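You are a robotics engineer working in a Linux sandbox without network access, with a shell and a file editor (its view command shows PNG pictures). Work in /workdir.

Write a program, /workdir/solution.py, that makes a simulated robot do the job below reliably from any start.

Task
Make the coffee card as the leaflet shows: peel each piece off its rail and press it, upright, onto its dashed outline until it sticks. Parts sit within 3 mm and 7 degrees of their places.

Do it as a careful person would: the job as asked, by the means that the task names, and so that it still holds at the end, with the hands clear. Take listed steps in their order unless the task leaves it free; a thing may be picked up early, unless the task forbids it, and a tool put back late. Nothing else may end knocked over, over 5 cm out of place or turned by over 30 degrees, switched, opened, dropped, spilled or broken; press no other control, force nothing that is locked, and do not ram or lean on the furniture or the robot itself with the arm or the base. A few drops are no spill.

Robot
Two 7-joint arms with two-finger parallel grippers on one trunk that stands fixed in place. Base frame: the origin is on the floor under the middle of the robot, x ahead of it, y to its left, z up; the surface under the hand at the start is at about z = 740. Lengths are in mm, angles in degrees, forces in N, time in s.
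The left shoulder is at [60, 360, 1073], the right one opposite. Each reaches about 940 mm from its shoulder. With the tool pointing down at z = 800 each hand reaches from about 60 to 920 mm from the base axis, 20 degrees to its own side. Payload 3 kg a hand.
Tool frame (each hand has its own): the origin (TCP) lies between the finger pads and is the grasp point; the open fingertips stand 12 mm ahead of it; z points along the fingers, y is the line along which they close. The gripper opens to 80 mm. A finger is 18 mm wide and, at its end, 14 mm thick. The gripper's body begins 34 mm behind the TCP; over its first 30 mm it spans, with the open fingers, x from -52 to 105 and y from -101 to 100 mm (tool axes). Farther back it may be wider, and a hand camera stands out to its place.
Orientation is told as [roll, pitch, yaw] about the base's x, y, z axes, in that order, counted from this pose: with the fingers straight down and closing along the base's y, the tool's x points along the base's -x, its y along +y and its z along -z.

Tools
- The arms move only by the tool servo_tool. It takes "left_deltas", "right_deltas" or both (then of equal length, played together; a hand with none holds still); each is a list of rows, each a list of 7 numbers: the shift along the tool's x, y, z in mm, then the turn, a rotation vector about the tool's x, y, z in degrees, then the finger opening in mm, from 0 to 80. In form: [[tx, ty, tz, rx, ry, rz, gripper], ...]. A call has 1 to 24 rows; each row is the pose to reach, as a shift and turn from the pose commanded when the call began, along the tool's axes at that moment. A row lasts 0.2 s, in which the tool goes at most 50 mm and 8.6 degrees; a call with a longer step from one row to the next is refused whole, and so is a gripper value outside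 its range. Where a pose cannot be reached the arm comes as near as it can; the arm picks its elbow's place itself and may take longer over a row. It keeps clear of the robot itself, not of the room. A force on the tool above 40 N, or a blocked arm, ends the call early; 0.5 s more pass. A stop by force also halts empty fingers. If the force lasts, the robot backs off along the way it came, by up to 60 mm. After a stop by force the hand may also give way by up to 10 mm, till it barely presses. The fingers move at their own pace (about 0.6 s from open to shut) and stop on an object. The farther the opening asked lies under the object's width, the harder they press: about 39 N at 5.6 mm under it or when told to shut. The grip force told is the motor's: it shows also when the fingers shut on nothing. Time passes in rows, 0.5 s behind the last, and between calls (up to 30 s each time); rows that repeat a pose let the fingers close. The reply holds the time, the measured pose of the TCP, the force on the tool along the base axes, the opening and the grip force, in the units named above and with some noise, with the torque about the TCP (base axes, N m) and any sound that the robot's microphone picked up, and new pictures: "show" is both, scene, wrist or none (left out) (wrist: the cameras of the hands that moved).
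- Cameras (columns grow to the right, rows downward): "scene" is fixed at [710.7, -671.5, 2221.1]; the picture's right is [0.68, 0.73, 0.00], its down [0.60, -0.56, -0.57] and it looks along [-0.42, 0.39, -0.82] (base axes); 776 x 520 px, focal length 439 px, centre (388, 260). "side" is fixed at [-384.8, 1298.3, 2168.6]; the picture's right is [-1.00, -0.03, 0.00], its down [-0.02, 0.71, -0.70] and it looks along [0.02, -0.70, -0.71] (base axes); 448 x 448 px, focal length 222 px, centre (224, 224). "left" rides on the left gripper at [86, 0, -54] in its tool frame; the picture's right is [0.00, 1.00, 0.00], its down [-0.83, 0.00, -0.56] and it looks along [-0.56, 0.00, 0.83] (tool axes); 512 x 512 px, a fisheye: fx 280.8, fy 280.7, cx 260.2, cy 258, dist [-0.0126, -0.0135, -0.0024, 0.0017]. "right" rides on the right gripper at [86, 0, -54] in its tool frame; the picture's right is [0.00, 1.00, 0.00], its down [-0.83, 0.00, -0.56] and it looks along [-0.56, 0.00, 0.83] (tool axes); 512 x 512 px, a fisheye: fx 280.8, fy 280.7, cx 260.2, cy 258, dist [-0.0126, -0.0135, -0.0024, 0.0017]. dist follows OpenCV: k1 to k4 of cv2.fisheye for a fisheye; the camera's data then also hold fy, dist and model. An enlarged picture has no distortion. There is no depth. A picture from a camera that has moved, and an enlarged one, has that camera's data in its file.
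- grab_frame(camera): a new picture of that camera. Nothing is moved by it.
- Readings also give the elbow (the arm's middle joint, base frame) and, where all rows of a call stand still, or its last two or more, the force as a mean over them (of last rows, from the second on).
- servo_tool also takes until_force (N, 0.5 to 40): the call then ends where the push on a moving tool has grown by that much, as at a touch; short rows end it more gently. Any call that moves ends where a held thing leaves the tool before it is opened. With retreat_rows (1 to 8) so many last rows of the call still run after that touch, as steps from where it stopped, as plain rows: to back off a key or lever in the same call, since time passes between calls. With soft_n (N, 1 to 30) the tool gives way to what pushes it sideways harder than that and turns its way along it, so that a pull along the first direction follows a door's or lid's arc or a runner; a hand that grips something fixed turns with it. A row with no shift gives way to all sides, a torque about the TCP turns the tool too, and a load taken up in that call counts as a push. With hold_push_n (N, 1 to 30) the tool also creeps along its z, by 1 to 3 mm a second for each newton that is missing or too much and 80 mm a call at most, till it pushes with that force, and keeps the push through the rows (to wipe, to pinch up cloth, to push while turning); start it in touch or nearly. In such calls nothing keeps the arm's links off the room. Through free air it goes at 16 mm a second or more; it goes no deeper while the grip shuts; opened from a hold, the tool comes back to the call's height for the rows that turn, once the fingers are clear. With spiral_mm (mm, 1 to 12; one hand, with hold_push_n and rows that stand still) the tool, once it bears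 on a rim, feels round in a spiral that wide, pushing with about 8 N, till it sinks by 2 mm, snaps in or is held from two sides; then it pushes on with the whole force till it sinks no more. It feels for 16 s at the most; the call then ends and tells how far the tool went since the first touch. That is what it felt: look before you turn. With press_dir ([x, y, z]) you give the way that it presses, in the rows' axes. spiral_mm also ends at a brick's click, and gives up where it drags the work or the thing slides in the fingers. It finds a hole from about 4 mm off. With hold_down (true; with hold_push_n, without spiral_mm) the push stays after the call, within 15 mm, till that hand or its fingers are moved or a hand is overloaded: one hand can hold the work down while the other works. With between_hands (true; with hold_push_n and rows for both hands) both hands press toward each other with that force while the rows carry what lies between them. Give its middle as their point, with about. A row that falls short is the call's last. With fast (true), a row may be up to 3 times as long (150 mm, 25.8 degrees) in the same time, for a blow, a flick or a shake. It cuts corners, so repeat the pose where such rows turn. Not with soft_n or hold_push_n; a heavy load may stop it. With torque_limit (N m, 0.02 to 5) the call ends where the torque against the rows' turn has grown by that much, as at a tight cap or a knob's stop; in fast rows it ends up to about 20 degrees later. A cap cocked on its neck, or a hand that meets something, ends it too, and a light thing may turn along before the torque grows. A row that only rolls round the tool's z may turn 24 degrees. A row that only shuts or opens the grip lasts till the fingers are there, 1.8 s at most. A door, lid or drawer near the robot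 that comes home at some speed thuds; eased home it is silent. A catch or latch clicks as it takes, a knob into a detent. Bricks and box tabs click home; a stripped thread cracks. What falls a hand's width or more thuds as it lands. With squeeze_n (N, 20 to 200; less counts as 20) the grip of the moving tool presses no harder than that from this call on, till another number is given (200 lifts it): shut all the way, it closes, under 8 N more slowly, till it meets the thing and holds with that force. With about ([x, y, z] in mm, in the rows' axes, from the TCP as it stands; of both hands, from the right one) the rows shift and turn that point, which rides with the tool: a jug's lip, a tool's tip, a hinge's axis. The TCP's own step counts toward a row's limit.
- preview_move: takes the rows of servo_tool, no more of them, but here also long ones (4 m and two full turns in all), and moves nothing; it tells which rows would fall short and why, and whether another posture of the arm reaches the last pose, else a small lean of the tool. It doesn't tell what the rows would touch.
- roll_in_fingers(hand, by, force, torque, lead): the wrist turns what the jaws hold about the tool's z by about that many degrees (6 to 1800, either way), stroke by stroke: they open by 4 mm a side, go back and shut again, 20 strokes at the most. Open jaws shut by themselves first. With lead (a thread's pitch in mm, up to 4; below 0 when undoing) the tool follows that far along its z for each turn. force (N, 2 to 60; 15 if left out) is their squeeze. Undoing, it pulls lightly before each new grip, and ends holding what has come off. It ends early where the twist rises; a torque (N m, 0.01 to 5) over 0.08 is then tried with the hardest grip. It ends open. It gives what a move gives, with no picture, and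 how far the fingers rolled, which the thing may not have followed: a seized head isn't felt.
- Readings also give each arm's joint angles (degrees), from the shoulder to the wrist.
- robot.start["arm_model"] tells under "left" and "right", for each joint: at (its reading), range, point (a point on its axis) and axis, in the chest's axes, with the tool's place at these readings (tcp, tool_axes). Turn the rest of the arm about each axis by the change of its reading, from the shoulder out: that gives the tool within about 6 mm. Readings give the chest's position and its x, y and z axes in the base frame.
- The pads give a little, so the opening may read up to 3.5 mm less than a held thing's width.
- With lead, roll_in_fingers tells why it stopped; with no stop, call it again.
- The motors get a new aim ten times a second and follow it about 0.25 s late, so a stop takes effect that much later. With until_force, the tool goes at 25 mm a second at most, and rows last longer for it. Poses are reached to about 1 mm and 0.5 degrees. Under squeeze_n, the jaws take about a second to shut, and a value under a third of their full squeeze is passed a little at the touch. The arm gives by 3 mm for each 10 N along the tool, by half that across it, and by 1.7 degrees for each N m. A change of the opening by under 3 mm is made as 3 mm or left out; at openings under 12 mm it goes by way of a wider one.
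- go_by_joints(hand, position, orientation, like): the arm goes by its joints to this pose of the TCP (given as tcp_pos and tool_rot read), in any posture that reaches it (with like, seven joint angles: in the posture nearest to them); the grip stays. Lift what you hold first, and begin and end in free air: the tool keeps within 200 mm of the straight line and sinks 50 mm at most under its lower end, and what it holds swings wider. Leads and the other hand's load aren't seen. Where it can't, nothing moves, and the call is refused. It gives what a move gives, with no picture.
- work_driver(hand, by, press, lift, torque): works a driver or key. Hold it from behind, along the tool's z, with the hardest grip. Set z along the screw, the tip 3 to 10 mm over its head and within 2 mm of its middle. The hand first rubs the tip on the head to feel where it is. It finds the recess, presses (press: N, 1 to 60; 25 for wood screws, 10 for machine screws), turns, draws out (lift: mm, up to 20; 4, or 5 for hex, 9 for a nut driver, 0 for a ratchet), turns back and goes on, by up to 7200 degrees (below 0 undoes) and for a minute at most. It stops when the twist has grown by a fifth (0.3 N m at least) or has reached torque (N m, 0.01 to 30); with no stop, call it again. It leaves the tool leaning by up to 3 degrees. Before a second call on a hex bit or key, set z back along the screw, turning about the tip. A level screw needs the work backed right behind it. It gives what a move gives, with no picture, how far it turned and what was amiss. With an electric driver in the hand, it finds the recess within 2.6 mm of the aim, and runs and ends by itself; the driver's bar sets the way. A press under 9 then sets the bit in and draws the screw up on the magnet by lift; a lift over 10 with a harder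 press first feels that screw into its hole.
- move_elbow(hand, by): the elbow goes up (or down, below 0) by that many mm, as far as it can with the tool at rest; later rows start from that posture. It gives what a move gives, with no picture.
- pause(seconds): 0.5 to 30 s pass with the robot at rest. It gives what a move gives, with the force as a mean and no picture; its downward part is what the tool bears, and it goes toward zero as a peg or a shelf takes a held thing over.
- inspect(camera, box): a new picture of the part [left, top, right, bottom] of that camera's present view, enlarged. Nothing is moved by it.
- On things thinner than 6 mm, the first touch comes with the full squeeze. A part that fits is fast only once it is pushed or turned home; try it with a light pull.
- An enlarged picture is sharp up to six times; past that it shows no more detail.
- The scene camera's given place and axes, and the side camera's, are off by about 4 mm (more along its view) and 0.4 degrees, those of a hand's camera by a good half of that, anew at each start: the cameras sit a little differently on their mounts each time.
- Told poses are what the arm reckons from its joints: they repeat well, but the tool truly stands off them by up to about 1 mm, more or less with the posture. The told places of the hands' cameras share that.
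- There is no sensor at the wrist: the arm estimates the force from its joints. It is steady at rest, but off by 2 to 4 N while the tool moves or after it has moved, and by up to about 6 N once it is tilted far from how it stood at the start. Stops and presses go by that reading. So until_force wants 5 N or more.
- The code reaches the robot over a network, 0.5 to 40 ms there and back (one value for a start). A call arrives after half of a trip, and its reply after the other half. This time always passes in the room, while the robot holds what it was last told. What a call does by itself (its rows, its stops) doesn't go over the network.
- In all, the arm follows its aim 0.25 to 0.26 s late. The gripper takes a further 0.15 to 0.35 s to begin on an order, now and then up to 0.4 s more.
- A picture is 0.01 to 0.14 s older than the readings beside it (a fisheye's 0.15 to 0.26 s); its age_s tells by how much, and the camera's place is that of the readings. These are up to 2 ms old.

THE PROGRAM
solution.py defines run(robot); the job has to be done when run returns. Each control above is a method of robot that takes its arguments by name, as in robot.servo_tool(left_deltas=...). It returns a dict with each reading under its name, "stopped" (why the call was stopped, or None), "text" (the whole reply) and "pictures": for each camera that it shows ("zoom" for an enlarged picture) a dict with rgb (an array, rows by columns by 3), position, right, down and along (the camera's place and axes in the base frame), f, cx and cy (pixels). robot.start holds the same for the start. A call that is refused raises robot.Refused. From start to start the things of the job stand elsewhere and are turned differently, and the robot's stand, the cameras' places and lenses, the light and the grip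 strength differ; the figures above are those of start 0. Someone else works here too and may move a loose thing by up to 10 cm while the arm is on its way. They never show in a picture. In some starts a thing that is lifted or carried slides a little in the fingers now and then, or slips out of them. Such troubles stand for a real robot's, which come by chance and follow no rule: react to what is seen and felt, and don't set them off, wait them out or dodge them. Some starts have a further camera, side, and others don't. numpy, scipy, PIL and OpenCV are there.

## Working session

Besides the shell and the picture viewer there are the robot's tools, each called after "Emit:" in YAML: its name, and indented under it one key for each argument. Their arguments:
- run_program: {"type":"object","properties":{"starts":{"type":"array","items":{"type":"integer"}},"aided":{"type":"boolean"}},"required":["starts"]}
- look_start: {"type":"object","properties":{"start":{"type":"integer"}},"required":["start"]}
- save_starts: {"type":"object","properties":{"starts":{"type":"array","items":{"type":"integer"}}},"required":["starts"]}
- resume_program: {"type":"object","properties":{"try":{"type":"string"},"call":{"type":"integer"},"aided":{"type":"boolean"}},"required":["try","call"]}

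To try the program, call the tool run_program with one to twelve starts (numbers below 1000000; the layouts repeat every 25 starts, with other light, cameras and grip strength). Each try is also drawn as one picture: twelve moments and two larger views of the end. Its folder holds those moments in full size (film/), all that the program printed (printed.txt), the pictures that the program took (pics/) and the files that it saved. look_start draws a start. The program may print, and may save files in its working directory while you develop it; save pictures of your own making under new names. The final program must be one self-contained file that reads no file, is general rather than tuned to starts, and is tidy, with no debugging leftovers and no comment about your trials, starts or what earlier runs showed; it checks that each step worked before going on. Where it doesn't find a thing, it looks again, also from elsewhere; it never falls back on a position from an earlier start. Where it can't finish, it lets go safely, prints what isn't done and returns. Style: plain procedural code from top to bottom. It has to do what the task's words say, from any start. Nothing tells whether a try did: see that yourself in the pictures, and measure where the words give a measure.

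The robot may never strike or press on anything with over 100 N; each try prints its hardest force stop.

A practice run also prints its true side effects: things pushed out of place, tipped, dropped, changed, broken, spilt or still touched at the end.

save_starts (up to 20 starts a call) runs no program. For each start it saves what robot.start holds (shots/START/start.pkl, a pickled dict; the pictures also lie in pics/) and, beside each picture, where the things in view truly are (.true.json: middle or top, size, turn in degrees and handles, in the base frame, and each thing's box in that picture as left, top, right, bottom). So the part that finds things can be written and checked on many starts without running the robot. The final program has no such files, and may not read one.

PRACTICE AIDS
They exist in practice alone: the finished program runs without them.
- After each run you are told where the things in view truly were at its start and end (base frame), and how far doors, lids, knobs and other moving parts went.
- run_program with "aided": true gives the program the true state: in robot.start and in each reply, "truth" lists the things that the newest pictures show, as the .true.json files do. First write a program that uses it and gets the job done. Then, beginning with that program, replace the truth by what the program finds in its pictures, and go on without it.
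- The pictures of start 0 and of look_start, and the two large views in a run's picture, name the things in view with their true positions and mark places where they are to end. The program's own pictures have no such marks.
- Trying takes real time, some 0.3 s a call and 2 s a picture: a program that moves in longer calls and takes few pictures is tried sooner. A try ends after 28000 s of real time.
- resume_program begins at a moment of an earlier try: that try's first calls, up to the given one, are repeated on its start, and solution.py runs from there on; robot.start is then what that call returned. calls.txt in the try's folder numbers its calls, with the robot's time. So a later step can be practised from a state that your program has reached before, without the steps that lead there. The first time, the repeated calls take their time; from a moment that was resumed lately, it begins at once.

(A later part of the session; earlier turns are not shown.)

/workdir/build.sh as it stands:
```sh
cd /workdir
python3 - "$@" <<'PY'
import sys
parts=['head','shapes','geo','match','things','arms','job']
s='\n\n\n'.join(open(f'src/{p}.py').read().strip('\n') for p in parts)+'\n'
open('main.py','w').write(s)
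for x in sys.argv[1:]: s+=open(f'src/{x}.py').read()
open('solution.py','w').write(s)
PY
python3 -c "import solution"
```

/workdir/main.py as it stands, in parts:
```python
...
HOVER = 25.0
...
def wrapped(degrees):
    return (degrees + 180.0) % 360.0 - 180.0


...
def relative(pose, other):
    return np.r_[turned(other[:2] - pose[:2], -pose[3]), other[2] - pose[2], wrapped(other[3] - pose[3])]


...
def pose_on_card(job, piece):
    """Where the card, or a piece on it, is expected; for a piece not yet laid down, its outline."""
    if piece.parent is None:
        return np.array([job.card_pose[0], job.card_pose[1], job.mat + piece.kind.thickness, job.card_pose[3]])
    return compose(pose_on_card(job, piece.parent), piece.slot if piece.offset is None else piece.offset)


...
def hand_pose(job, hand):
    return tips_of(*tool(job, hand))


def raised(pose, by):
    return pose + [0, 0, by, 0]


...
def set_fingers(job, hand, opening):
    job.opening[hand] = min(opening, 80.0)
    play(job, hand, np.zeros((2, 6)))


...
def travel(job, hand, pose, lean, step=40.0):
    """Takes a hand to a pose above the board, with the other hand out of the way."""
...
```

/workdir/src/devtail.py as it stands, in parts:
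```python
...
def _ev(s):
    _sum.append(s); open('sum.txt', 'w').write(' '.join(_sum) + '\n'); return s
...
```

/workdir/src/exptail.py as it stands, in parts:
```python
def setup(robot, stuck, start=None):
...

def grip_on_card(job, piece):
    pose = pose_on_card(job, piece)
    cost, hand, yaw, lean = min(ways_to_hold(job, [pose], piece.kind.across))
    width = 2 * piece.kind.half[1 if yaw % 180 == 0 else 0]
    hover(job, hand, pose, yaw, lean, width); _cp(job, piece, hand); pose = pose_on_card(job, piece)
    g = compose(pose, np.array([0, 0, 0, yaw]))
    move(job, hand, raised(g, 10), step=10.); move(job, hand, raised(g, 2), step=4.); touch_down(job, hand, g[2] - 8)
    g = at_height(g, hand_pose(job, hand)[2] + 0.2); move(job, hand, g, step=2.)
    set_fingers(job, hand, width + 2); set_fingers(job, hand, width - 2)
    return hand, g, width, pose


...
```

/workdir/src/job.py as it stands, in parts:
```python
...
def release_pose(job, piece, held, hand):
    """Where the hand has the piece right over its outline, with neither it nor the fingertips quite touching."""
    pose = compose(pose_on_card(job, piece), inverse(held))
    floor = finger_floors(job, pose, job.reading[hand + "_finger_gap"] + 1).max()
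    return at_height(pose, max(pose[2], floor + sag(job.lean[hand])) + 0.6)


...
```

Emit:
resume_program:
  try: "068_start36"
  call: 142

```text
start 36: the program crashed; ended at 254 s after 38 calls; force stops 0; side effects: none; picture: runs/071_start36/film.png
truly, at the start (base frame, mm): tan ribbed panel middle [680.0, 235.0, 760.0], turned -90.0 degrees; white lower panel middle [585.0, 235.0, 760.0], turned -90.0 degrees; red cup cutout middle [595.0, -215.0, 761.0], turned -90.0 degrees; steam cutout middle [680.0, -216.0, 761.0], turned -90.0 degrees; small heart cutout middle [760.0, -215.0, 761.0], turned -90.0 degrees; teal cup cutout middle [595.0, -270.0, 761.0], turned -90.0 degrees; steam cutout middle [680.0, -271.0, 761.0], turned -90.0 degrees; small heart cutout middle [760.0, -270.0, 761.0], turned -90.0 degrees; yellow cup cutout middle [595.0, -160.0, 761.0], turned -90.0 degrees; steam cutout middle [680.0, -161.0, 761.0], turned -90.0 degrees; small heart cutout middle [760.0, -160.0, 761.0], turned -90.0 degrees; oval coffee label middle [770.0, 280.0, 761.0], turned -90.0 degrees; pink greeting banner middle [770.0, 190.0, 761.0], turned -90.0 degrees; large brown card middle [680.0, 10.0, 751.0], turned -90.0 degrees; green project board middle [680.0, 10.0, 749.0], turned -90.0 degrees; coffee card leaflet middle [953.0, 36.0, 873.0], turned -88.0 degrees
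truly, at the end (base frame, mm): tan ribbed panel middle [709.0, 11.0, 753.0], turned -90.0 degrees; white lower panel middle [648.0, 11.0, 753.0], turned -90.0 degrees; red cup cutout middle [595.0, -215.0, 761.0], turned -90.0 degrees; steam cutout middle [680.0, -215.0, 761.0], turned -90.0 degrees; small heart cutout middle [760.0, -215.0, 761.0], turned -90.0 degrees; teal cup cutout middle [595.0, -270.0, 761.0], turned -90.0 degrees; steam cutout middle [680.0, -270.0, 761.0], turned -90.0 degrees; small heart cutout middle [760.0, -270.0, 761.0], turned -90.0 degrees; yellow cup cutout middle [595.0, -160.0, 761.0], turned -90.0 degrees; steam cutout middle [680.0, -160.0, 761.0], turned -90.0 degrees; small heart cutout middle [760.0, -160.0, 761.0], turned -90.0 degrees; oval coffee label middle [769.0, 281.0, 761.0], turned -90.0 degrees; pink greeting banner middle [769.0, 191.0, 761.0], turned -90.0 degrees; large brown card middle [679.0, 11.0, 751.0], turned -90.0 degrees; green project board middle [679.0, 10.0, 749.0], turned -90.0 degrees; coffee card leaflet middle [953.0, 36.0, 873.0], turned -88.0 degrees
Traceback (most recent call last):
  File "solution.py", line 1212, in run
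    print(add_piece(job, job.pieces[1]), ' '.join(_sum))
          ~~~~~~~~~^^^^^^^^^^^^^^^^^^^^
  File "solution.py", line 888, in add_piece
    elif seen and press(job, piece, hand, yaw) and check_place(job, piece, hand):
                  ~~~~~^^^^^^^^^^^^^^^^^^^^^^^
  File "solution.py", line 984, in g
    _J[0] = a[0]; L(' ', name, '...'); r = f(*a, **k); L(' ', name, '=>', *show(a, r)); return r
                                           ~^^^^^^^^^
  File "solution.py", line 864, in press
    height = dab(job, hand, spot, LIGHT_DABS + FIRM_DABS)
  File "solution.py", line 1161, in dab
    pose = pose_on_card(job, piece)
  File "solution.py", line 311, in pose_on_card
    if piece.parent is None:
       ^^^^^^^^^^^^
AttributeError: 'str' object has no attribute 'parent'
```

Emit:
resume_program:
  try: "068_start34"
  call: 138

```text
start 34: the program crashed; ended at 322 s after 64 calls; force stops 0; side effects: none; picture: runs/072_start34/film.png
truly, at the start (base frame, mm): tan ribbed panel middle [680.0, 335.0, 760.0], turned -90.0 degrees; white lower panel middle [585.0, 335.0, 760.0], turned -90.0 degrees; red cup cutout middle [595.0, -115.0, 761.0], turned -90.0 degrees; steam cutout middle [680.0, -116.0, 761.0], turned -90.0 degrees; teal cup cutout middle [595.0, -170.0, 761.0], turned -90.0 degrees; steam cutout middle [680.0, -171.0, 761.0], turned -90.0 degrees; small heart cutout middle [760.0, -170.0, 761.0], turned -90.0 degrees; yellow cup cutout middle [595.0, -60.0, 761.0], turned -90.0 degrees; steam cutout middle [680.0, -61.0, 761.0], turned -90.0 degrees; oval coffee label middle [770.0, 380.0, 761.0], turned -90.0 degrees; pink greeting banner middle [770.0, 290.0, 761.0], turned -90.0 degrees; large brown card middle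 [680.0, 110.0, 751.0], turned -90.0 degrees; green project board middle [680.0, 110.0, 749.0], turned -90.0 degrees
truly, at the end (base frame, mm): tan ribbed panel middle [709.0, 111.0, 753.0], turned -89.0 degrees; white lower panel middle [648.0, 109.0, 753.0], turned -90.0 degrees; red cup cutout middle [595.0, -115.0, 761.0], turned -90.0 degrees; steam cutout middle [679.0, -116.0, 761.0], turned -90.0 degrees; small heart cutout middle [760.0, -115.0, 761.0], turned -90.0 degrees; teal cup cutout middle [595.0, -170.0, 761.0], turned -90.0 degrees; steam cutout middle [680.0, -171.0, 761.0], turned -90.0 degrees; small heart cutout middle [760.0, -170.0, 761.0], turned -90.0 degrees; yellow cup cutout middle [595.0, -60.0, 761.0], turned -90.0 degrees; steam cutout middle [679.0, -61.0, 761.0], turned -90.0 degrees; small heart cutout middle [760.0, -60.0, 761.0], turned -90.0 degrees; oval coffee label middle [768.0, 380.0, 761.0], turned -90.0 degrees; pink greeting banner middle [768.0, 290.0, 761.0], turned -90.0 degrees; large brown card middle [678.0, 109.0, 751.0], turned -90.0 degrees; green project board middle [679.0, 110.0, 749.0], turned -90.0 degrees; coffee card leaflet middle [960.0, 156.0, 873.0], turned -94.0 degrees
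Traceback (most recent call last):
  File "solution.py", line 1212, in run
    print(add_piece(job, job.pieces[1]), ' '.join(_sum))
          ~~~~~~~~~^^^^^^^^^^^^^^^^^^^^
  File "solution.py", line 888, in add_piece
    elif seen and press(job, piece, hand, yaw) and check_place(job, piece, hand):
                  ~~~~~^^^^^^^^^^^^^^^^^^^^^^^
  File "solution.py", line 984, in g
    _J[0] = a[0]; L(' ', name, '...'); r = f(*a, **k); L(' ', name, '=>', *show(a, r)); return r
                                           ~^^^^^^^^^
  File "solution.py", line 864, in press
    height = dab(job, hand, spot, LIGHT_DABS + FIRM_DABS)
  File "solution.py", line 1161, in dab
    pose = pose_on_card(job, piece)
  File "solution.py", line 311, in pose_on_card
    if piece.parent is None:
       ^^^^^^^^^^^^
AttributeError: 'str' object has no attribute 'parent'
```

```bash
cd /workdir && cat runs/071_start36/sum.txt runs/072_start34/sum.txt; awk '/^tan panel/{c++} c>=1' runs/072_start34/log.txt | grep -v -E "fit (oval|red|teal|yellow|steam|heart|banner)" | head -50 | cut -c1-170; python3 - <<'E'
s=open('src/exptail.py').read()
open('src/setup.py','w').write(s[:s.index('def grip_on_card')])
E
cat > src/droptail.py <<'E'


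_dropped = set(); _lu = line_up; _rng = []
DROPS = range(13)
def line_up(job, piece, held, hand, width):
    i = [p is piece for p in job.pieces].index(True)
    if not _rng: _rng.append(np.random.default_rng(int(abs(job.mount_error['left']).sum() * 1e6)))
    if i in _dropped or i not in DROPS: return _lu(job, piece, held, hand, width)
    _dropped.add(i); rng = _rng[0]
    here, goal = hand_pose(job, hand), raised(release_pose(job, piece, held, hand), HOVER)
    if piece.parent is job.card and rng.random() < 0.7: goal[:2] += job.card_pose[:2] - pose_on_card(job, piece)[:2]
    d = goal - here; d[3] = wrapped(d[3]); length = np.linalg.norm(d[:2])
    back = 0 if rng.random() < 0.2 else rng.uniform(0, min(length, 170))
    at = goal - d * back / length + np.r_[rng.uniform(-4, 4, 2), 0, rng.uniform(-1, 1) * (2 if i < 2 else 8)]
    travel(job, hand, at, job.lean[hand], step=25.0)
    _ev('DROP(%.0f,%.0f)' % tuple(relative(job.card_pose, at)[:2]))
    set_fingers(job, hand, width + 3)
    return None
E
sh build.sh devtail blowtail droptail; sed -i 's/print(.board., np.round(moved/print("".join(_sum[:_n]) if 0 else "", end=""); print("board", np.round(moved/' /dev/null
```

```text
S 
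tan panel l/0/0 -0.3,-0.2,-0.2
S 
tan panel l/0/0 PICKFAIL S 
tan panel l/0/0 LAYFAIL S 
tan panel l/0/0 -1.3,0.2,0.6
tan panel l/0/0
 222.9          l 15 [676.1, 130.7, 783.9, -89.5] err [0.9, 0.2, -0.1, 0.2] F [0.4, -0.6, 0.9] gap 62.0 0.0  
 222.9   pick_up ...
 222.9     fit tan panel pic 8 [0.61] [676.94, 131.17, 756.25, -89.55] dz -1.75 guess [675.16, 130.52, 758.0, -89.69] t 1.8
 225.6          l 2 [676.9, 131.3, 766.0, -89.5] err [-0.0, 0.4, 0.0, 0.1] F [1.8, 1.3, -0.5] gap 62.0 0.0  
 226.6          l 2 [677.5, 130.6, 758.3, -89.5] err [0.6, -0.4, 0.3, 0.1] F [-1.8, 1.8, 0.2] gap 62.0 0.1  
 228.7          l 11 [677.9, 130.6, 753.5, -89.5] err [0.8, -0.3, 8.5, 0.1] F [-2.2, 0.6, 2.2] gap 62.0 0.0 stopped in row 8 (left hand): TOUCH 
 229.4          l 1 [678.0, 130.6, 753.5, -89.5] err [1.0, 0.1, -0.2, 0.1] F [-2.1, 0.5, 2.4] gap 62.0 0.1  
 230.3          l 2 [677.8, 130.5, 753.7, -89.5] err [0.8, -0.0, 0.0, 0.0] F [-1.2, -0.6, 1.0] gap 58.0 0.1  
 231.2          l 2 [677.7, 130.6, 753.7, -89.5] err [0.7, 0.1, 0.0, 0.0] F [-1.1, -0.8, 1.1] gap 55.2 17.9  
 232.3          l 3 [677.6, 130.6, 757.6, -89.5] err [0.4, 0.0, 0.1, 0.0] F [-1.3, 1.6, -1.7] gap 55.2 18.3  
 233.3          l 4 [677.3, 130.7, 775.0, -89.5] err [-0.0, 0.1, -9.0, 0.0] F [-0.5, 1.7, -0.6] gap 53.9 0.0 stopped in row 3 (left hand): the held thing left the tool 
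 233.3   pick_up => None mat 751.0 PICKFAIL
 234.2          l 2 [677.2, 130.8, 775.0, -89.5] err [-0.1, 0.2, -9.0, 0.0] F [0.0, 0.8, -0.8] gap 61.7 0.1  
 235.5          l 4 [676.6, 130.7, 784.4, -89.4] err [-0.6, 0.1, 0.4, 0.1] F [-0.2, 1.2, -1.2] gap 61.7 0.0  
 235.5   survey ...
 239.0          l 15 [654.2, 108.9, 1061.1, -0.2] err [-1.9, 0.8, 0.1, -0.2] F [1.1, 1.0, -2.4] gap 61.7 0.0  
 240.3          l 4 [655.3, 107.9, 1060.3, 0.3] err [-0.7, -0.2, -0.7, 0.3] F [-0.1, -0.8, -0.9] gap 61.7 0.0  
 240.3     fit card pic 15 [0.58, 0.35] [676.89, 108.76, 751.7, -89.67] dz -0.3 guess [675.93, 108.14, 752.0, -90.0] t 1.0
 240.3     fit card pic 15 [0.58, 0.35] [676.89, 108.76, 751.66, -89.67] dz -0.34 guess [675.93, 108.14, 752.0, -90.0] t 7.0
 240.3     fit tan panel pic 15 [0.66, 0.48, 0.45, 0.43, 0.42, 0.41, 0.39] [680.53, 131.21, 757.5, -89.79] dz -3.5 guess [675.93, 108.14, 761.0, -90.0] t 3.1
 240.3     fit tan panel pic 15 [0.77, 0.47, 0.47, 0.45, 0.43, 0.42, 0.39] [681.49, 131.39, 754.8, -89.79] dz -6.2 guess [675.93, 108.14, 761.0, -90.0] t 18.6
 240.3   survey => True S [675.93, 108.14, 751.0, -90.0] {'oval': 1, 'banner': 1, 'steam': 3, 'teal cup': 1, 'tan panel': 1, 'red cup': 1, 'yellow cup': 1, 'heart': 3}
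 240.3   choose ...
 240.3   choose => 
tan panel l/0/0
 274.1          l 15 [677.9, 130.4, 783.9, -89.6] err [-1.8, -0.6, -0.1, 0.2] F [0.3, 2.3, 0.9] gap 61.7 0.2  
 274.1   pick_up ...
 274.1     fit tan panel pic 16 [0.64] [681.92, 130.92, 755.87, -89.72] dz -2.13 guess [679.65, 130.93, 758.0, -89.79] t 1.9
 277.0          l 2 [680.4, 130.9, 765.4, -89.6] err [-1.5, -0.1, -0.6, 0.1] F [0.7, 0.5, 0.1] gap 61.7 0.1  
 277.9          l 2 [680.7, 130.9, 757.6, -89.6] err [-0.8, -0.2, -0.4, 0.1] F [1.3, 0.2, 2.0] gap 61.7 0.0  
 279.9          l 11 [681.3, 131.0, 754.0, -89.6] err [-0.1, -0.0, 9.0, 0.1] F [1.0, 0.6, 1.9] gap 61.7 0.0 stopped in row 7 (left hand): TOUCH 
 280.6          l 1 [681.3, 131.0, 754.0, -89.6] err [-0.6, -0.1, -0.2, 0.1] F [1.2, 0.6, 2.0] gap 61.7 0.0  
 282.0          l 2 [681.2, 131.0, 754.1, -89.6] err [-0.7, -0.1, -0.1, 0.1] F [1.3, 1.0, 1.1] gap 57.7 0.0  
 283.4          l 2 [681.3, 131.2, 753.9, -89.6] err [-0.6, 0.1, -0.3, 0.1] F [1.4, 1.6, 1.8] gap 55.2 18.2  
 284.5          l 3 [681.7, 130.5, 757.2, -89.6] err [-0.1, -0.6, -0.8, 0.1] F [-0.1, 1.8, 0.3] gap 55.2 17.8  
 285.8          l 4 [681.6, 131.1, 783.8, -89.6] err [-0.2, 0.2, -0.2, 0.1] F [1.7, 2.4, -2.5] gap 55.2 17.1  
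 285.8   pick_up => [0.13, 0.59, 2.1, -0.12] mat 751.0 
 285.8   line_up ...
 287.1          l 4 [675.8, 108.6, 779.9, -89.5] err [-0.4, -0.3, 0.3, 0.1] F [0.1, 1.7, -0.3] gap 55.2 18.2  
 287.1     fit tan panel pic 17 [0.77] [675.08, 108.57, 782.0, -89.62] dz 0.0 guess [676.38, 108.5, 782.0, -89.62] t 0.4
 287.1     fit tan panel pic 17 [0.77, 0.5, 0.5] [675.08, 108.57, 782.0, -89.62] dz 0.0 guess [676.38, 108.5, 782.0, -89.62] t 0.6
 287.1     held tan panel pic 17 shift [-0.08, -1.3, 0.0, 0.0] now [0.05, -0.71, 2.1, -0.12]
 287.1     fit card pic 17 [0.81] [677.33, 109.38, 752.0, -89.55] dz 0.0 guess [676.8, 108.76, 752.0, -89.67] t 0.3
 287.1     fit card pic 17 [0.84, 0.81, 0.68] [677.23, 103.26, 752.0, -89.67] dz 0.0 guess [676.8, 108.76, 752.0, -89.67] t 0.7
 287.1   line_up => [0.05, -0.71, 2.1, -0.12] 
 287.1   lay_down ...
 290.6          l 5 [707.9, 109.9, 768.4, -89.0] err [-0.7, 0.2, -0.2, 0.4] F [0.0, 0.2, -0.7] gap 55.2 17.6  
 292.0          l 5 [708.4, 109.9, 757.3, -89.0] err [-0.2, 0.2, -0.8, 0.4] F [0.3, 1.2, 0.4] gap 47.7 0.0 stopped in row 5 (left hand): the held thing left the tool 
 292.0   lay_down => False LAYFAIL
sed: couldn't edit /dev/null: not a regular file
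```

Emit:
run_program:
  starts: [34,36,37,38]

```text
start 34: the program ran to its end; ended at 424 s after 145 calls; force stops 0; side effects: none; picture: runs/073_start34/film.png
truly, at the start (base frame, mm): tan ribbed panel middle [680.0, 335.0, 760.0], turned -90.0 degrees; white lower panel middle [585.0, 335.0, 760.0], turned -90.0 degrees; red cup cutout middle [595.0, -115.0, 761.0], turned -90.0 degrees; steam cutout middle [680.0, -116.0, 761.0], turned -90.0 degrees; teal cup cutout middle [595.0, -170.0, 761.0], turned -90.0 degrees; steam cutout middle [680.0, -171.0, 761.0], turned -90.0 degrees; small heart cutout middle [760.0, -170.0, 761.0], turned -90.0 degrees; yellow cup cutout middle [595.0, -60.0, 761.0], turned -90.0 degrees; steam cutout middle [680.0, -61.0, 761.0], turned -90.0 degrees; oval coffee label middle [770.0, 380.0, 761.0], turned -90.0 degrees; pink greeting banner middle [770.0, 290.0, 761.0], turned -90.0 degrees; large brown card middle [680.0, 110.0, 751.0], turned -90.0 degrees; green project board middle [680.0, 110.0, 749.0], turned -90.0 degrees
truly, at the end (base frame, mm): tan ribbed panel middle [679.0, 335.0, 760.0], turned -90.0 degrees; white lower panel middle [643.0, 181.0, 758.0], turned -90.0 degrees; red cup cutout middle [595.0, -115.0, 761.0], turned -90.0 degrees; steam cutout middle [680.0, -116.0, 761.0], turned -90.0 degrees; small heart cutout middle [760.0, -115.0, 761.0], turned -90.0 degrees; teal cup cutout middle [595.0, -170.0, 761.0], turned -90.0 degrees; steam cutout middle [680.0, -171.0, 761.0], turned -90.0 degrees; small heart cutout middle [760.0, -170.0, 761.0], turned -90.0 degrees; yellow cup cutout middle [595.0, -60.0, 761.0], turned -90.0 degrees; steam cutout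 middle [680.0, -61.0, 761.0], turned -90.0 degrees; small heart cutout middle [760.0, -60.0, 761.0], turned -90.0 degrees; oval coffee label middle [769.0, 380.0, 761.0], turned -90.0 degrees; pink greeting banner middle [769.0, 290.0, 761.0], turned -90.0 degrees; stamped yellow t-shirt middle [531.0, -830.0, 742.0], its own corners (two of the hem, then the upper outer ends) [[300.0, -663.0, 742.0], [300.0, -996.0, 742.0], [646.0, -1082.0, 743.0], [646.0, -578.0, 743.0]], the middle of its top edge [734.0, -830.0, 742.0], 100% lying open
Not done: the white panel isn't stuck on the card.
Not done: the tan panel isn't stuck on the card.
Not done: the yellow cup isn't stuck on the white panel.
Not done: the teal cup isn't stuck on the white panel.
Not done: the red cup isn't stuck on the white panel.
Not done: the banner isn't stuck on the tan panel.
Not done: the oval isn't stuck on the white panel.
Not done: the steam isn't stuck on the tan panel.
Not done: the steam isn't stuck on the tan panel.
Not done: the steam isn't stuck on the tan panel.
Not done: the heart isn't stuck on the red cup.
Not done: the heart isn't stuck on the teal cup.
Not done: the heart isn't stuck on the yellow cup.
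S S PICKFAIL S PICKFAIL S PICKFAIL S PICKFAIL S PICKFAIL S PICKFAIL S PICKFAIL S PICKFAIL S PICKFAIL S

start 36: the program ran to its end; ended at 896 s after 451 calls; force stops 0; side effects: none; picture: runs/073_start36/film.png
truly, at the start (base frame, mm): tan ribbed panel middle [680.0, 235.0, 760.0], turned -90.0 degrees; white lower panel middle [585.0, 235.0, 760.0], turned -90.0 degrees; red cup cutout middle [595.0, -215.0, 761.0], turned -90.0 degrees; steam cutout middle [680.0, -216.0, 761.0], turned -90.0 degrees; small heart cutout middle [760.0, -215.0, 761.0], turned -90.0 degrees; teal cup cutout middle [595.0, -270.0, 761.0], turned -90.0 degrees; steam cutout middle [680.0, -271.0, 761.0], turned -90.0 degrees; small heart cutout middle [760.0, -270.0, 761.0], turned -90.0 degrees; yellow cup cutout middle [595.0, -160.0, 761.0], turned -90.0 degrees; steam cutout middle [680.0, -161.0, 761.0], turned -90.0 degrees; small heart cutout middle [760.0, -160.0, 761.0], turned -90.0 degrees; oval coffee label middle [770.0, 280.0, 761.0], turned -90.0 degrees; pink greeting banner middle [770.0, 190.0, 761.0], turned -90.0 degrees; large brown card middle [680.0, 10.0, 751.0], turned -90.0 degrees; green project board middle [680.0, 10.0, 749.0], turned -90.0 degrees; coffee card leaflet middle [953.0, 36.0, 873.0], turned -88.0 degrees
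truly, at the end (base frame, mm): tan ribbed panel middle [709.0, -26.0, 753.0], turned -90.0 degrees; white lower panel middle [648.0, -27.0, 753.0], turned -90.0 degrees; red cup cutout middle [594.0, -252.0, 761.0], turned -90.0 degrees; steam cutout middle [679.0, -253.0, 761.0], turned -90.0 degrees; small heart cutout middle [759.0, -252.0, 761.0], turned -90.0 degrees; teal cup cutout middle [595.0, -307.0, 761.0], turned -90.0 degrees; steam cutout middle [679.0, -308.0, 761.0], turned -90.0 degrees; small heart cutout middle [759.0, -307.0, 761.0], turned -90.0 degrees; yellow cup cutout middle [607.0, -176.0, 757.0], turned -92.0 degrees; steam cutout middle [679.0, -198.0, 761.0], turned -90.0 degrees; small heart cutout middle [759.0, -197.0, 761.0], turned -90.0 degrees; oval coffee label middle [768.0, 243.0, 761.0], turned -90.0 degrees; pink greeting banner middle [768.0, 153.0, 761.0], turned -90.0 degrees; large brown card middle [678.0, -27.0, 751.0], turned -90.0 degrees; green project board middle [679.0, -27.0, 749.0], turned -90.0 degrees; coffee card leaflet middle [953.0, 36.0, 873.0], turned -88.0 degrees
Not done: the yellow cup isn't stuck on the white panel.
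Not done: the teal cup isn't stuck on the white panel.
Not done: the red cup isn't stuck on the white panel.
Not done: the banner isn't stuck on the tan panel.
Not done: the oval isn't stuck on the white panel.
Not done: the steam isn't stuck on the tan panel.
Not done: the steam isn't stuck on the tan panel.
Not done: the steam isn't stuck on the tan panel.
Not done: the heart isn't stuck on the red cup.
Not done: the heart isn't stuck on the teal cup.
Not done: the heart isn't stuck on the yellow cup.
board [  0. -37.] slips 0:0.1 1:0.0
S S S S PICKFAIL S PICKFAIL S PICKFAIL S PICKFAIL S PICKFAIL S PICKFAIL S PICKFAIL S PICKFAIL S PICKFAIL S S

start 37: the program ran to its end; ended at 523 s after 184 calls; force stops 0; side effects: none; picture: runs/073_start37/film.png
truly, at the start (base frame, mm): tan ribbed panel middle [730.0, 285.0, 760.0], turned -90.0 degrees; white lower panel middle [635.0, 285.0, 760.0], turned -90.0 degrees; red cup cutout middle [645.0, -165.0, 761.0], turned -90.0 degrees; steam cutout middle [730.0, -165.0, 761.0], turned -90.0 degrees; teal cup cutout middle [645.0, -220.0, 761.0], turned -90.0 degrees; steam cutout middle [730.0, -220.0, 761.0], turned -90.0 degrees; yellow cup cutout middle [645.0, -110.0, 761.0], turned -90.0 degrees; steam cutout middle [730.0, -110.0, 761.0], turned -90.0 degrees; oval coffee label middle [820.0, 330.0, 761.0], turned -90.0 degrees; pink greeting banner middle [820.0, 240.0, 761.0], turned -90.0 degrees; large brown card middle [730.0, 60.0, 751.0], turned -90.0 degrees; green project board middle [730.0, 60.0, 749.0], turned -90.0 degrees
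truly, at the end (base frame, mm): tan ribbed panel middle [729.0, 285.0, 760.0], turned -90.0 degrees; white lower panel middle [671.0, 208.0, 757.0], turned -90.0 degrees; red cup cutout middle [645.0, -165.0, 761.0], turned -90.0 degrees; steam cutout middle [730.0, -165.0, 761.0], turned -90.0 degrees; small heart cutout middle [810.0, -165.0, 761.0], turned -90.0 degrees; teal cup cutout middle [645.0, -220.0, 761.0], turned -90.0 degrees; steam cutout middle [730.0, -220.0, 761.0], turned -90.0 degrees; small heart cutout middle [810.0, -220.0, 761.0], turned -90.0 degrees; yellow cup cutout middle [645.0, -110.0, 761.0], turned -90.0 degrees; steam cutout middle [730.0, -110.0, 761.0], turned -90.0 degrees; small heart cutout middle [810.0, -110.0, 761.0], turned -90.0 degrees; oval coffee label middle [819.0, 330.0, 761.0], turned -90.0 degrees; pink greeting banner middle [819.0, 240.0, 761.0], turned -90.0 degrees
Not done: the white panel isn't stuck on the card.
Not done: the tan panel isn't stuck on the card.
Not done: the yellow cup isn't stuck on the white panel.
Not done: the teal cup isn't stuck on the white panel.
Not done: the red cup isn't stuck on the white panel.
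Not done: the banner isn't stuck on the tan panel.
Not done: the oval isn't stuck on the white panel.
Not done: the steam isn't stuck on the tan panel.
Not done: the steam isn't stuck on the tan panel.
Not done: the steam isn't stuck on the tan panel.
Not done: the heart isn't stuck on the red cup.
Not done: the heart isn't stuck on the teal cup.
Not done: the heart isn't stuck on the yellow cup.
S S PICKFAIL S PICKFAIL S PICKFAIL S PICKFAIL S PICKFAIL S PICKFAIL S PICKFAIL S PICKFAIL S PICKFAIL S

start 38: the program ran to its end; ended at 496 s after 172 calls; force stops 0; side effects: none; picture: runs/073_start38/film.png
truly, at the start (base frame, mm): tan ribbed panel middle [680.0, 285.0, 760.0], turned -90.0 degrees; white lower panel middle [585.0, 285.0, 760.0], turned -90.0 degrees; red cup cutout middle [595.0, -165.0, 761.0], turned -90.0 degrees; steam cutout middle [680.0, -166.0, 761.0], turned -90.0 degrees; small heart cutout middle [760.0, -165.0, 761.0], turned -90.0 degrees; teal cup cutout middle [595.0, -220.0, 761.0], turned -90.0 degrees; steam cutout middle [680.0, -221.0, 761.0], turned -90.0 degrees; small heart cutout middle [760.0, -220.0, 761.0], turned -90.0 degrees; yellow cup cutout middle [595.0, -110.0, 761.0], turned -90.0 degrees; steam cutout middle [680.0, -111.0, 761.0], turned -90.0 degrees; small heart cutout middle [760.0, -110.0, 761.0], turned -90.0 degrees; oval coffee label middle [770.0, 330.0, 761.0], turned -90.0 degrees; pink greeting banner middle [770.0, 240.0, 761.0], turned -90.0 degrees; large brown card middle [680.0, 60.0, 751.0], turned -90.0 degrees; green project board middle [680.0, 60.0, 749.0], turned -90.0 degrees
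truly, at the end (base frame, mm): tan ribbed panel middle [680.0, 285.0, 760.0], turned -90.0 degrees; white lower panel middle [629.0, 162.0, 758.0], turned -90.0 degrees; red cup cutout middle [595.0, -165.0, 761.0], turned -90.0 degrees; steam cutout middle [680.0, -165.0, 761.0], turned -90.0 degrees; small heart cutout middle [760.0, -165.0, 761.0], turned -90.0 degrees; teal cup cutout middle [595.0, -220.0, 761.0], turned -90.0 degrees; steam cutout middle [680.0, -220.0, 761.0], turned -90.0 degrees; small heart cutout middle [760.0, -220.0, 761.0], turned -90.0 degrees; yellow cup cutout middle [595.0, -110.0, 761.0], turned -90.0 degrees; steam cutout middle [680.0, -110.0, 761.0], turned -90.0 degrees; small heart cutout middle [760.0, -110.0, 761.0], turned -90.0 degrees; oval coffee label middle [769.0, 330.0, 761.0], turned -90.0 degrees; pink greeting banner middle [770.0, 240.0, 761.0], turned -90.0 degrees
Not done: the white panel isn't stuck on the card.
Not done: the tan panel isn't stuck on the card.
Not done: the yellow cup isn't stuck on the white panel.
Not done: the teal cup isn't stuck on the white panel.
Not done: the red cup isn't stuck on the white panel.
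Not done: the banner isn't stuck on the tan panel.
Not done: the oval isn't stuck on the white panel.
Not done: the steam isn't stuck on the tan panel.
Not done: the steam isn't stuck on the tan panel.
Not done: the steam isn't stuck on the tan panel.
Not done: the heart isn't stuck on the red cup.
Not done: the heart isn't stuck on the teal cup.
Not done: the heart isn't stuck on the yellow cup.
S S PICKFAIL S PICKFAIL S PICKFAIL S PICKFAIL S PICKFAIL S PICKFAIL S PICKFAIL S PICKFAIL S PICKFAIL S
```

```bash
cd /workdir && for s in 34 36 37 38; do echo == $s; head -12 runs/073_start$s/sum.txt; python3 - $s <<'E'
import sys,re
L=open(f'runs/073_start{sys.argv[1]}/log.txt').read().split('\n')
idx=[i for i,l in enumerate(L) if 'pick_up => None' in l]
for i in (idx[0],idx[3]):
    j=max(k for k in range(i) if 'pick_up ...' in L[k])
    print('\n'.join(x[:170] for x in L[j-1:i+1])); print()
E
done
```

```text
== 34
S 
white panel l/0/0 DROP(-72,-35) S 
white panel l/0/0 PICKFAIL S 
white panel l/0/0 PICKFAIL S 
white panel r/180/0 PICKFAIL S 
white panel r/180/0 PICKFAIL S 
white panel r/180/0 PICKFAIL S 
white panel l/180/0 PICKFAIL S 
white panel l/180/0 PICKFAIL S 
white panel l/180/0 PICKFAIL S 
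white panel r/0/0 PICKFAIL S
  77.9          l 15 [640.5, 179.9, 784.0, -90.3] err [-0.1, -0.2, -0.1, 0.1] F [0.6, 0.6, 0.8] gap 62.0 0.0  
  77.9   pick_up ...
  77.9     fit white panel pic 16 [0.43] [641.86, 180.34, 762.6, -89.52] dz 4.5 guess [640.6, 180.09, 758.1, -90.39] t 2.2
  77.9   pick_up => None mat 751.1 PICKFAIL

 194.2          r 15 [640.2, 181.0, 783.9, 89.6] err [-0.0, -0.2, -0.1, -0.1] F [-0.1, -1.6, -0.2] gap 62.0 0.1  
 194.2   pick_up ...
 194.2     fit white panel pic 40 [0.4] [642.23, 180.54, 761.66, -90.53] dz 3.66 guess [640.25, 181.19, 758.0, -90.31] t 2.0
 194.2   pick_up => None mat 751.0 PICKFAIL

== 36
S 
white panel l/0/0 DROP(-1,-32) S 
white panel l/0/0 -0.8,-2.4,1.9 
white panel l/0/0 0.2,0.3,0.0 P -0.0,0.5,-0.0 
tan panel l/0/0 DROP(-155,-3) S 
tan panel l/0/0 -0.5,0.2,0.0 P -0.6,0.1,0.1 
yellow cup r/180/0 DROP(151,-73) S 
yellow cup r/180/0 PICKFAIL S 
yellow cup r/90/0 PICKFAIL S 
yellow cup r/90/0 PICKFAIL S 
yellow cup r/180/0 PICKFAIL S 
yellow cup l/0/0 PICKFAIL S 
 469.8          r 15 [605.8, -138.1, 784.8, 90.7] err [-0.2, 0.2, 0.5, 0.2] F [0.4, 0.8, -2.0] gap 33.6 0.1  
 469.8   pick_up ...
 469.8     fit yellow cup pic 44 [0.37] [606.6, -139.41, 756.84, -91.9] dz -2.46 guess [605.92, -138.34, 759.3, -89.45] t 0.2
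 469.8   pick_up => None mat 751.3 PICKFAIL

 583.6          r 15 [605.9, -139.1, 784.6, 89.9] err [-0.2, -0.6, 0.3, 0.1] F [2.0, 0.5, 0.7] gap 33.6 0.0  
 583.6   pick_up ...
 583.6     fit yellow cup pic 68 [0.37] [606.63, -139.37, 756.63, -91.79] dz -2.67 guess [606.16, -138.51, 759.3, -90.15] t 0.3
 583.6   pick_up => None mat 751.3 PICKFAIL

== 37
S 
white panel l/0/0 DROP(-150,-60) S 
white panel l/0/0 PICKFAIL S 
white panel l/0/0 PICKFAIL S 
white panel l/180/0 PICKFAIL S 
white panel l/180/0 PICKFAIL S 
white panel l/180/0 PICKFAIL S 
white panel r/180/15 PICKFAIL S 
white panel l/0/0 PICKFAIL S 
white panel r/180/15 PICKFAIL S 
white panel l/0/0 PICKFAIL S
  87.5          l 15 [669.5, 204.9, 784.6, -90.2] err [0.0, 0.1, 0.5, -0.1] F [0.0, -0.7, 0.4] gap 62.1 0.1  
  87.5   pick_up ...
  87.5     fit white panel pic 17 [0.48] [669.64, 208.73, 755.06, -90.04] dz -3.04 guess [669.5, 204.87, 758.1, -90.12] t 2.2
  90.7          l 2 [670.2, 209.4, 765.9, -90.2] err [0.5, -0.2, -0.2, -0.2] F [-0.1, -0.5, 1.4] gap 62.1 0.1  
  92.0          l 2 [670.0, 209.0, 761.0, -90.1] err [0.2, -0.5, 2.9, -0.1] F [-0.5, -0.6, 3.8] gap 61.8 0.1 stopped in row 2 (left hand): TOUCH 
  93.4          l 14 [670.0, 209.0, 760.8, -90.1] err [0.2, -0.4, 15.7, -0.1] F [0.2, -0.8, 3.3] gap 62.1 0.2 stopped in row 5 (left hand): TOUCH 
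  94.4          l 2 [670.2, 215.8, 761.0, -90.1] err [0.5, 0.6, -0.0, -0.1] F [0.2, -1.8, 1.9] gap 62.1 0.1  
  95.5          l 2 [670.2, 215.9, 761.0, -90.1] err [0.5, 0.6, -0.0, -0.1] F [0.1, -1.9, 1.9] gap 58.0 0.0  
  96.6          l 2 [670.2, 215.9, 761.0, -90.1] err [0.5, 0.6, -0.0, -0.1] F [0.1, -2.0, 1.8] gap 54.2 0.0  
  96.6   pick_up => None mat 751.1 PICKFAIL

 233.8          l 15 [670.1, 204.9, 784.8, 89.7] err [0.4, -0.0, 0.7, -0.2] F [0.6, -1.0, 0.8] gap 62.1 0.1  
 233.8   pick_up ...
 233.8     fit white panel pic 41 [0.46] [670.92, 208.77, 755.2, -90.09] dz -2.9 guess [669.73, 204.94, 758.1, -90.07] t 2.1
 236.9          l 2 [670.5, 207.6, 766.8, 89.7] err [-0.4, -0.4, 0.7, -0.2] F [0.7, -0.7, 2.7] gap 62.1 0.1  
 237.8          l 2 [671.3, 207.6, 760.7, 89.7] err [0.5, -0.3, 2.6, -0.2] F [-1.1, -0.7, 5.3] gap 61.8 0.1  
 239.0          l 11 [671.6, 207.6, 760.7, 89.7] err [0.8, -0.3, 15.6, -0.2] F [-0.5, -1.0, 2.9] gap 62.1 0.1 stopped in row 3 (left hand): TOUCH 
 240.1          l 2 [670.5, 202.2, 763.2, 89.8] err [-0.2, 0.2, 2.3, -0.1] F [-0.1, -1.0, 2.5] gap 62.1 0.0  
 241.2          l 2 [670.4, 202.0, 763.3, 89.8] err [-0.3, -0.0, 2.4, -0.1] F [0.1, -0.8, 2.5] gap 58.0 0.1  
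 242.3          l 2 [670.4, 202.0, 763.3, 89.8] err [-0.3, -0.0, 2.4, -0.1] F [0.1, -0.8, 2.4] gap 54.2 0.0  
 242.3   pick_up => None mat 751.1 PICKFAIL

== 38
S 
white panel l/0/0 DROP(-103,-46) S 
white panel l/0/0 PICKFAIL S 
white panel l/0/0 PICKFAIL S 
white panel r/180/0 PICKFAIL S 
white panel r/180/0 PICKFAIL S 
white panel r/180/0 PICKFAIL S 
white panel l/180/0 PICKFAIL S 
white panel l/180/0 PICKFAIL S 
white panel l/180/0 PICKFAIL S 
white panel r/0/0 PICKFAIL S
  80.5          l 15 [632.9, 163.6, 783.9, -90.1] err [-0.3, -0.0, -0.1, -0.1] F [-0.9, 1.5, 0.7] gap 62.1 0.0  
  80.5   pick_up ...
  80.5     fit white panel pic 17 [0.42] [632.97, 163.63, 762.17, -90.3] dz 4.17 guess [633.18, 163.62, 758.0, -90.0] t 2.0
  80.5   pick_up => None mat 751.0 PICKFAIL

 208.6          r 15 [629.1, 163.8, 783.7, 90.2] err [-0.2, 0.2, -0.0, 0.2] F [-0.9, -0.7, 1.5] gap 61.9 0.0  
 208.6   pick_up ...
 208.6     fit white panel pic 41 [0.46] [631.05, 161.46, 761.84, -90.47] dz 4.14 guess [629.35, 163.62, 757.7, -90.0] t 2.1
 211.7          r 2 [630.7, 162.3, 771.4, 89.7] err [-0.4, -0.2, 0.7, 0.2] F [-1.0, 0.7, 1.2] gap 61.9 0.0  
 212.6          r 2 [630.5, 161.8, 762.2, 89.7] err [-0.5, -0.6, -0.5, 0.2] F [-1.8, 0.6, 2.8] gap 61.9 0.0  
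 215.9          r 15 [631.1, 162.4, 751.1, 89.7] err [0.2, 0.1, 6.4, 0.2] F [-0.2, -0.8, 1.9] gap 62.1 0.3 stopped in row 14 (right hand): TOUCH 
 216.8          r 2 [631.1, 162.3, 758.5, 89.7] err [0.0, 0.2, -0.1, 0.2] F [-1.4, -0.8, -0.6] gap 61.9 0.0  
 218.0          r 2 [631.3, 162.3, 759.0, 89.7] err [0.2, 0.2, 0.4, 0.2] F [-1.1, -0.9, -0.8] gap 58.0 0.0  
 219.1          r 2 [631.3, 162.3, 758.9, 89.7] err [0.2, 0.2, 0.3, 0.2] F [-1.3, -0.8, -0.5] gap 54.0 0.2  
 219.1   pick_up => None mat 751.1 PICKFAIL
```

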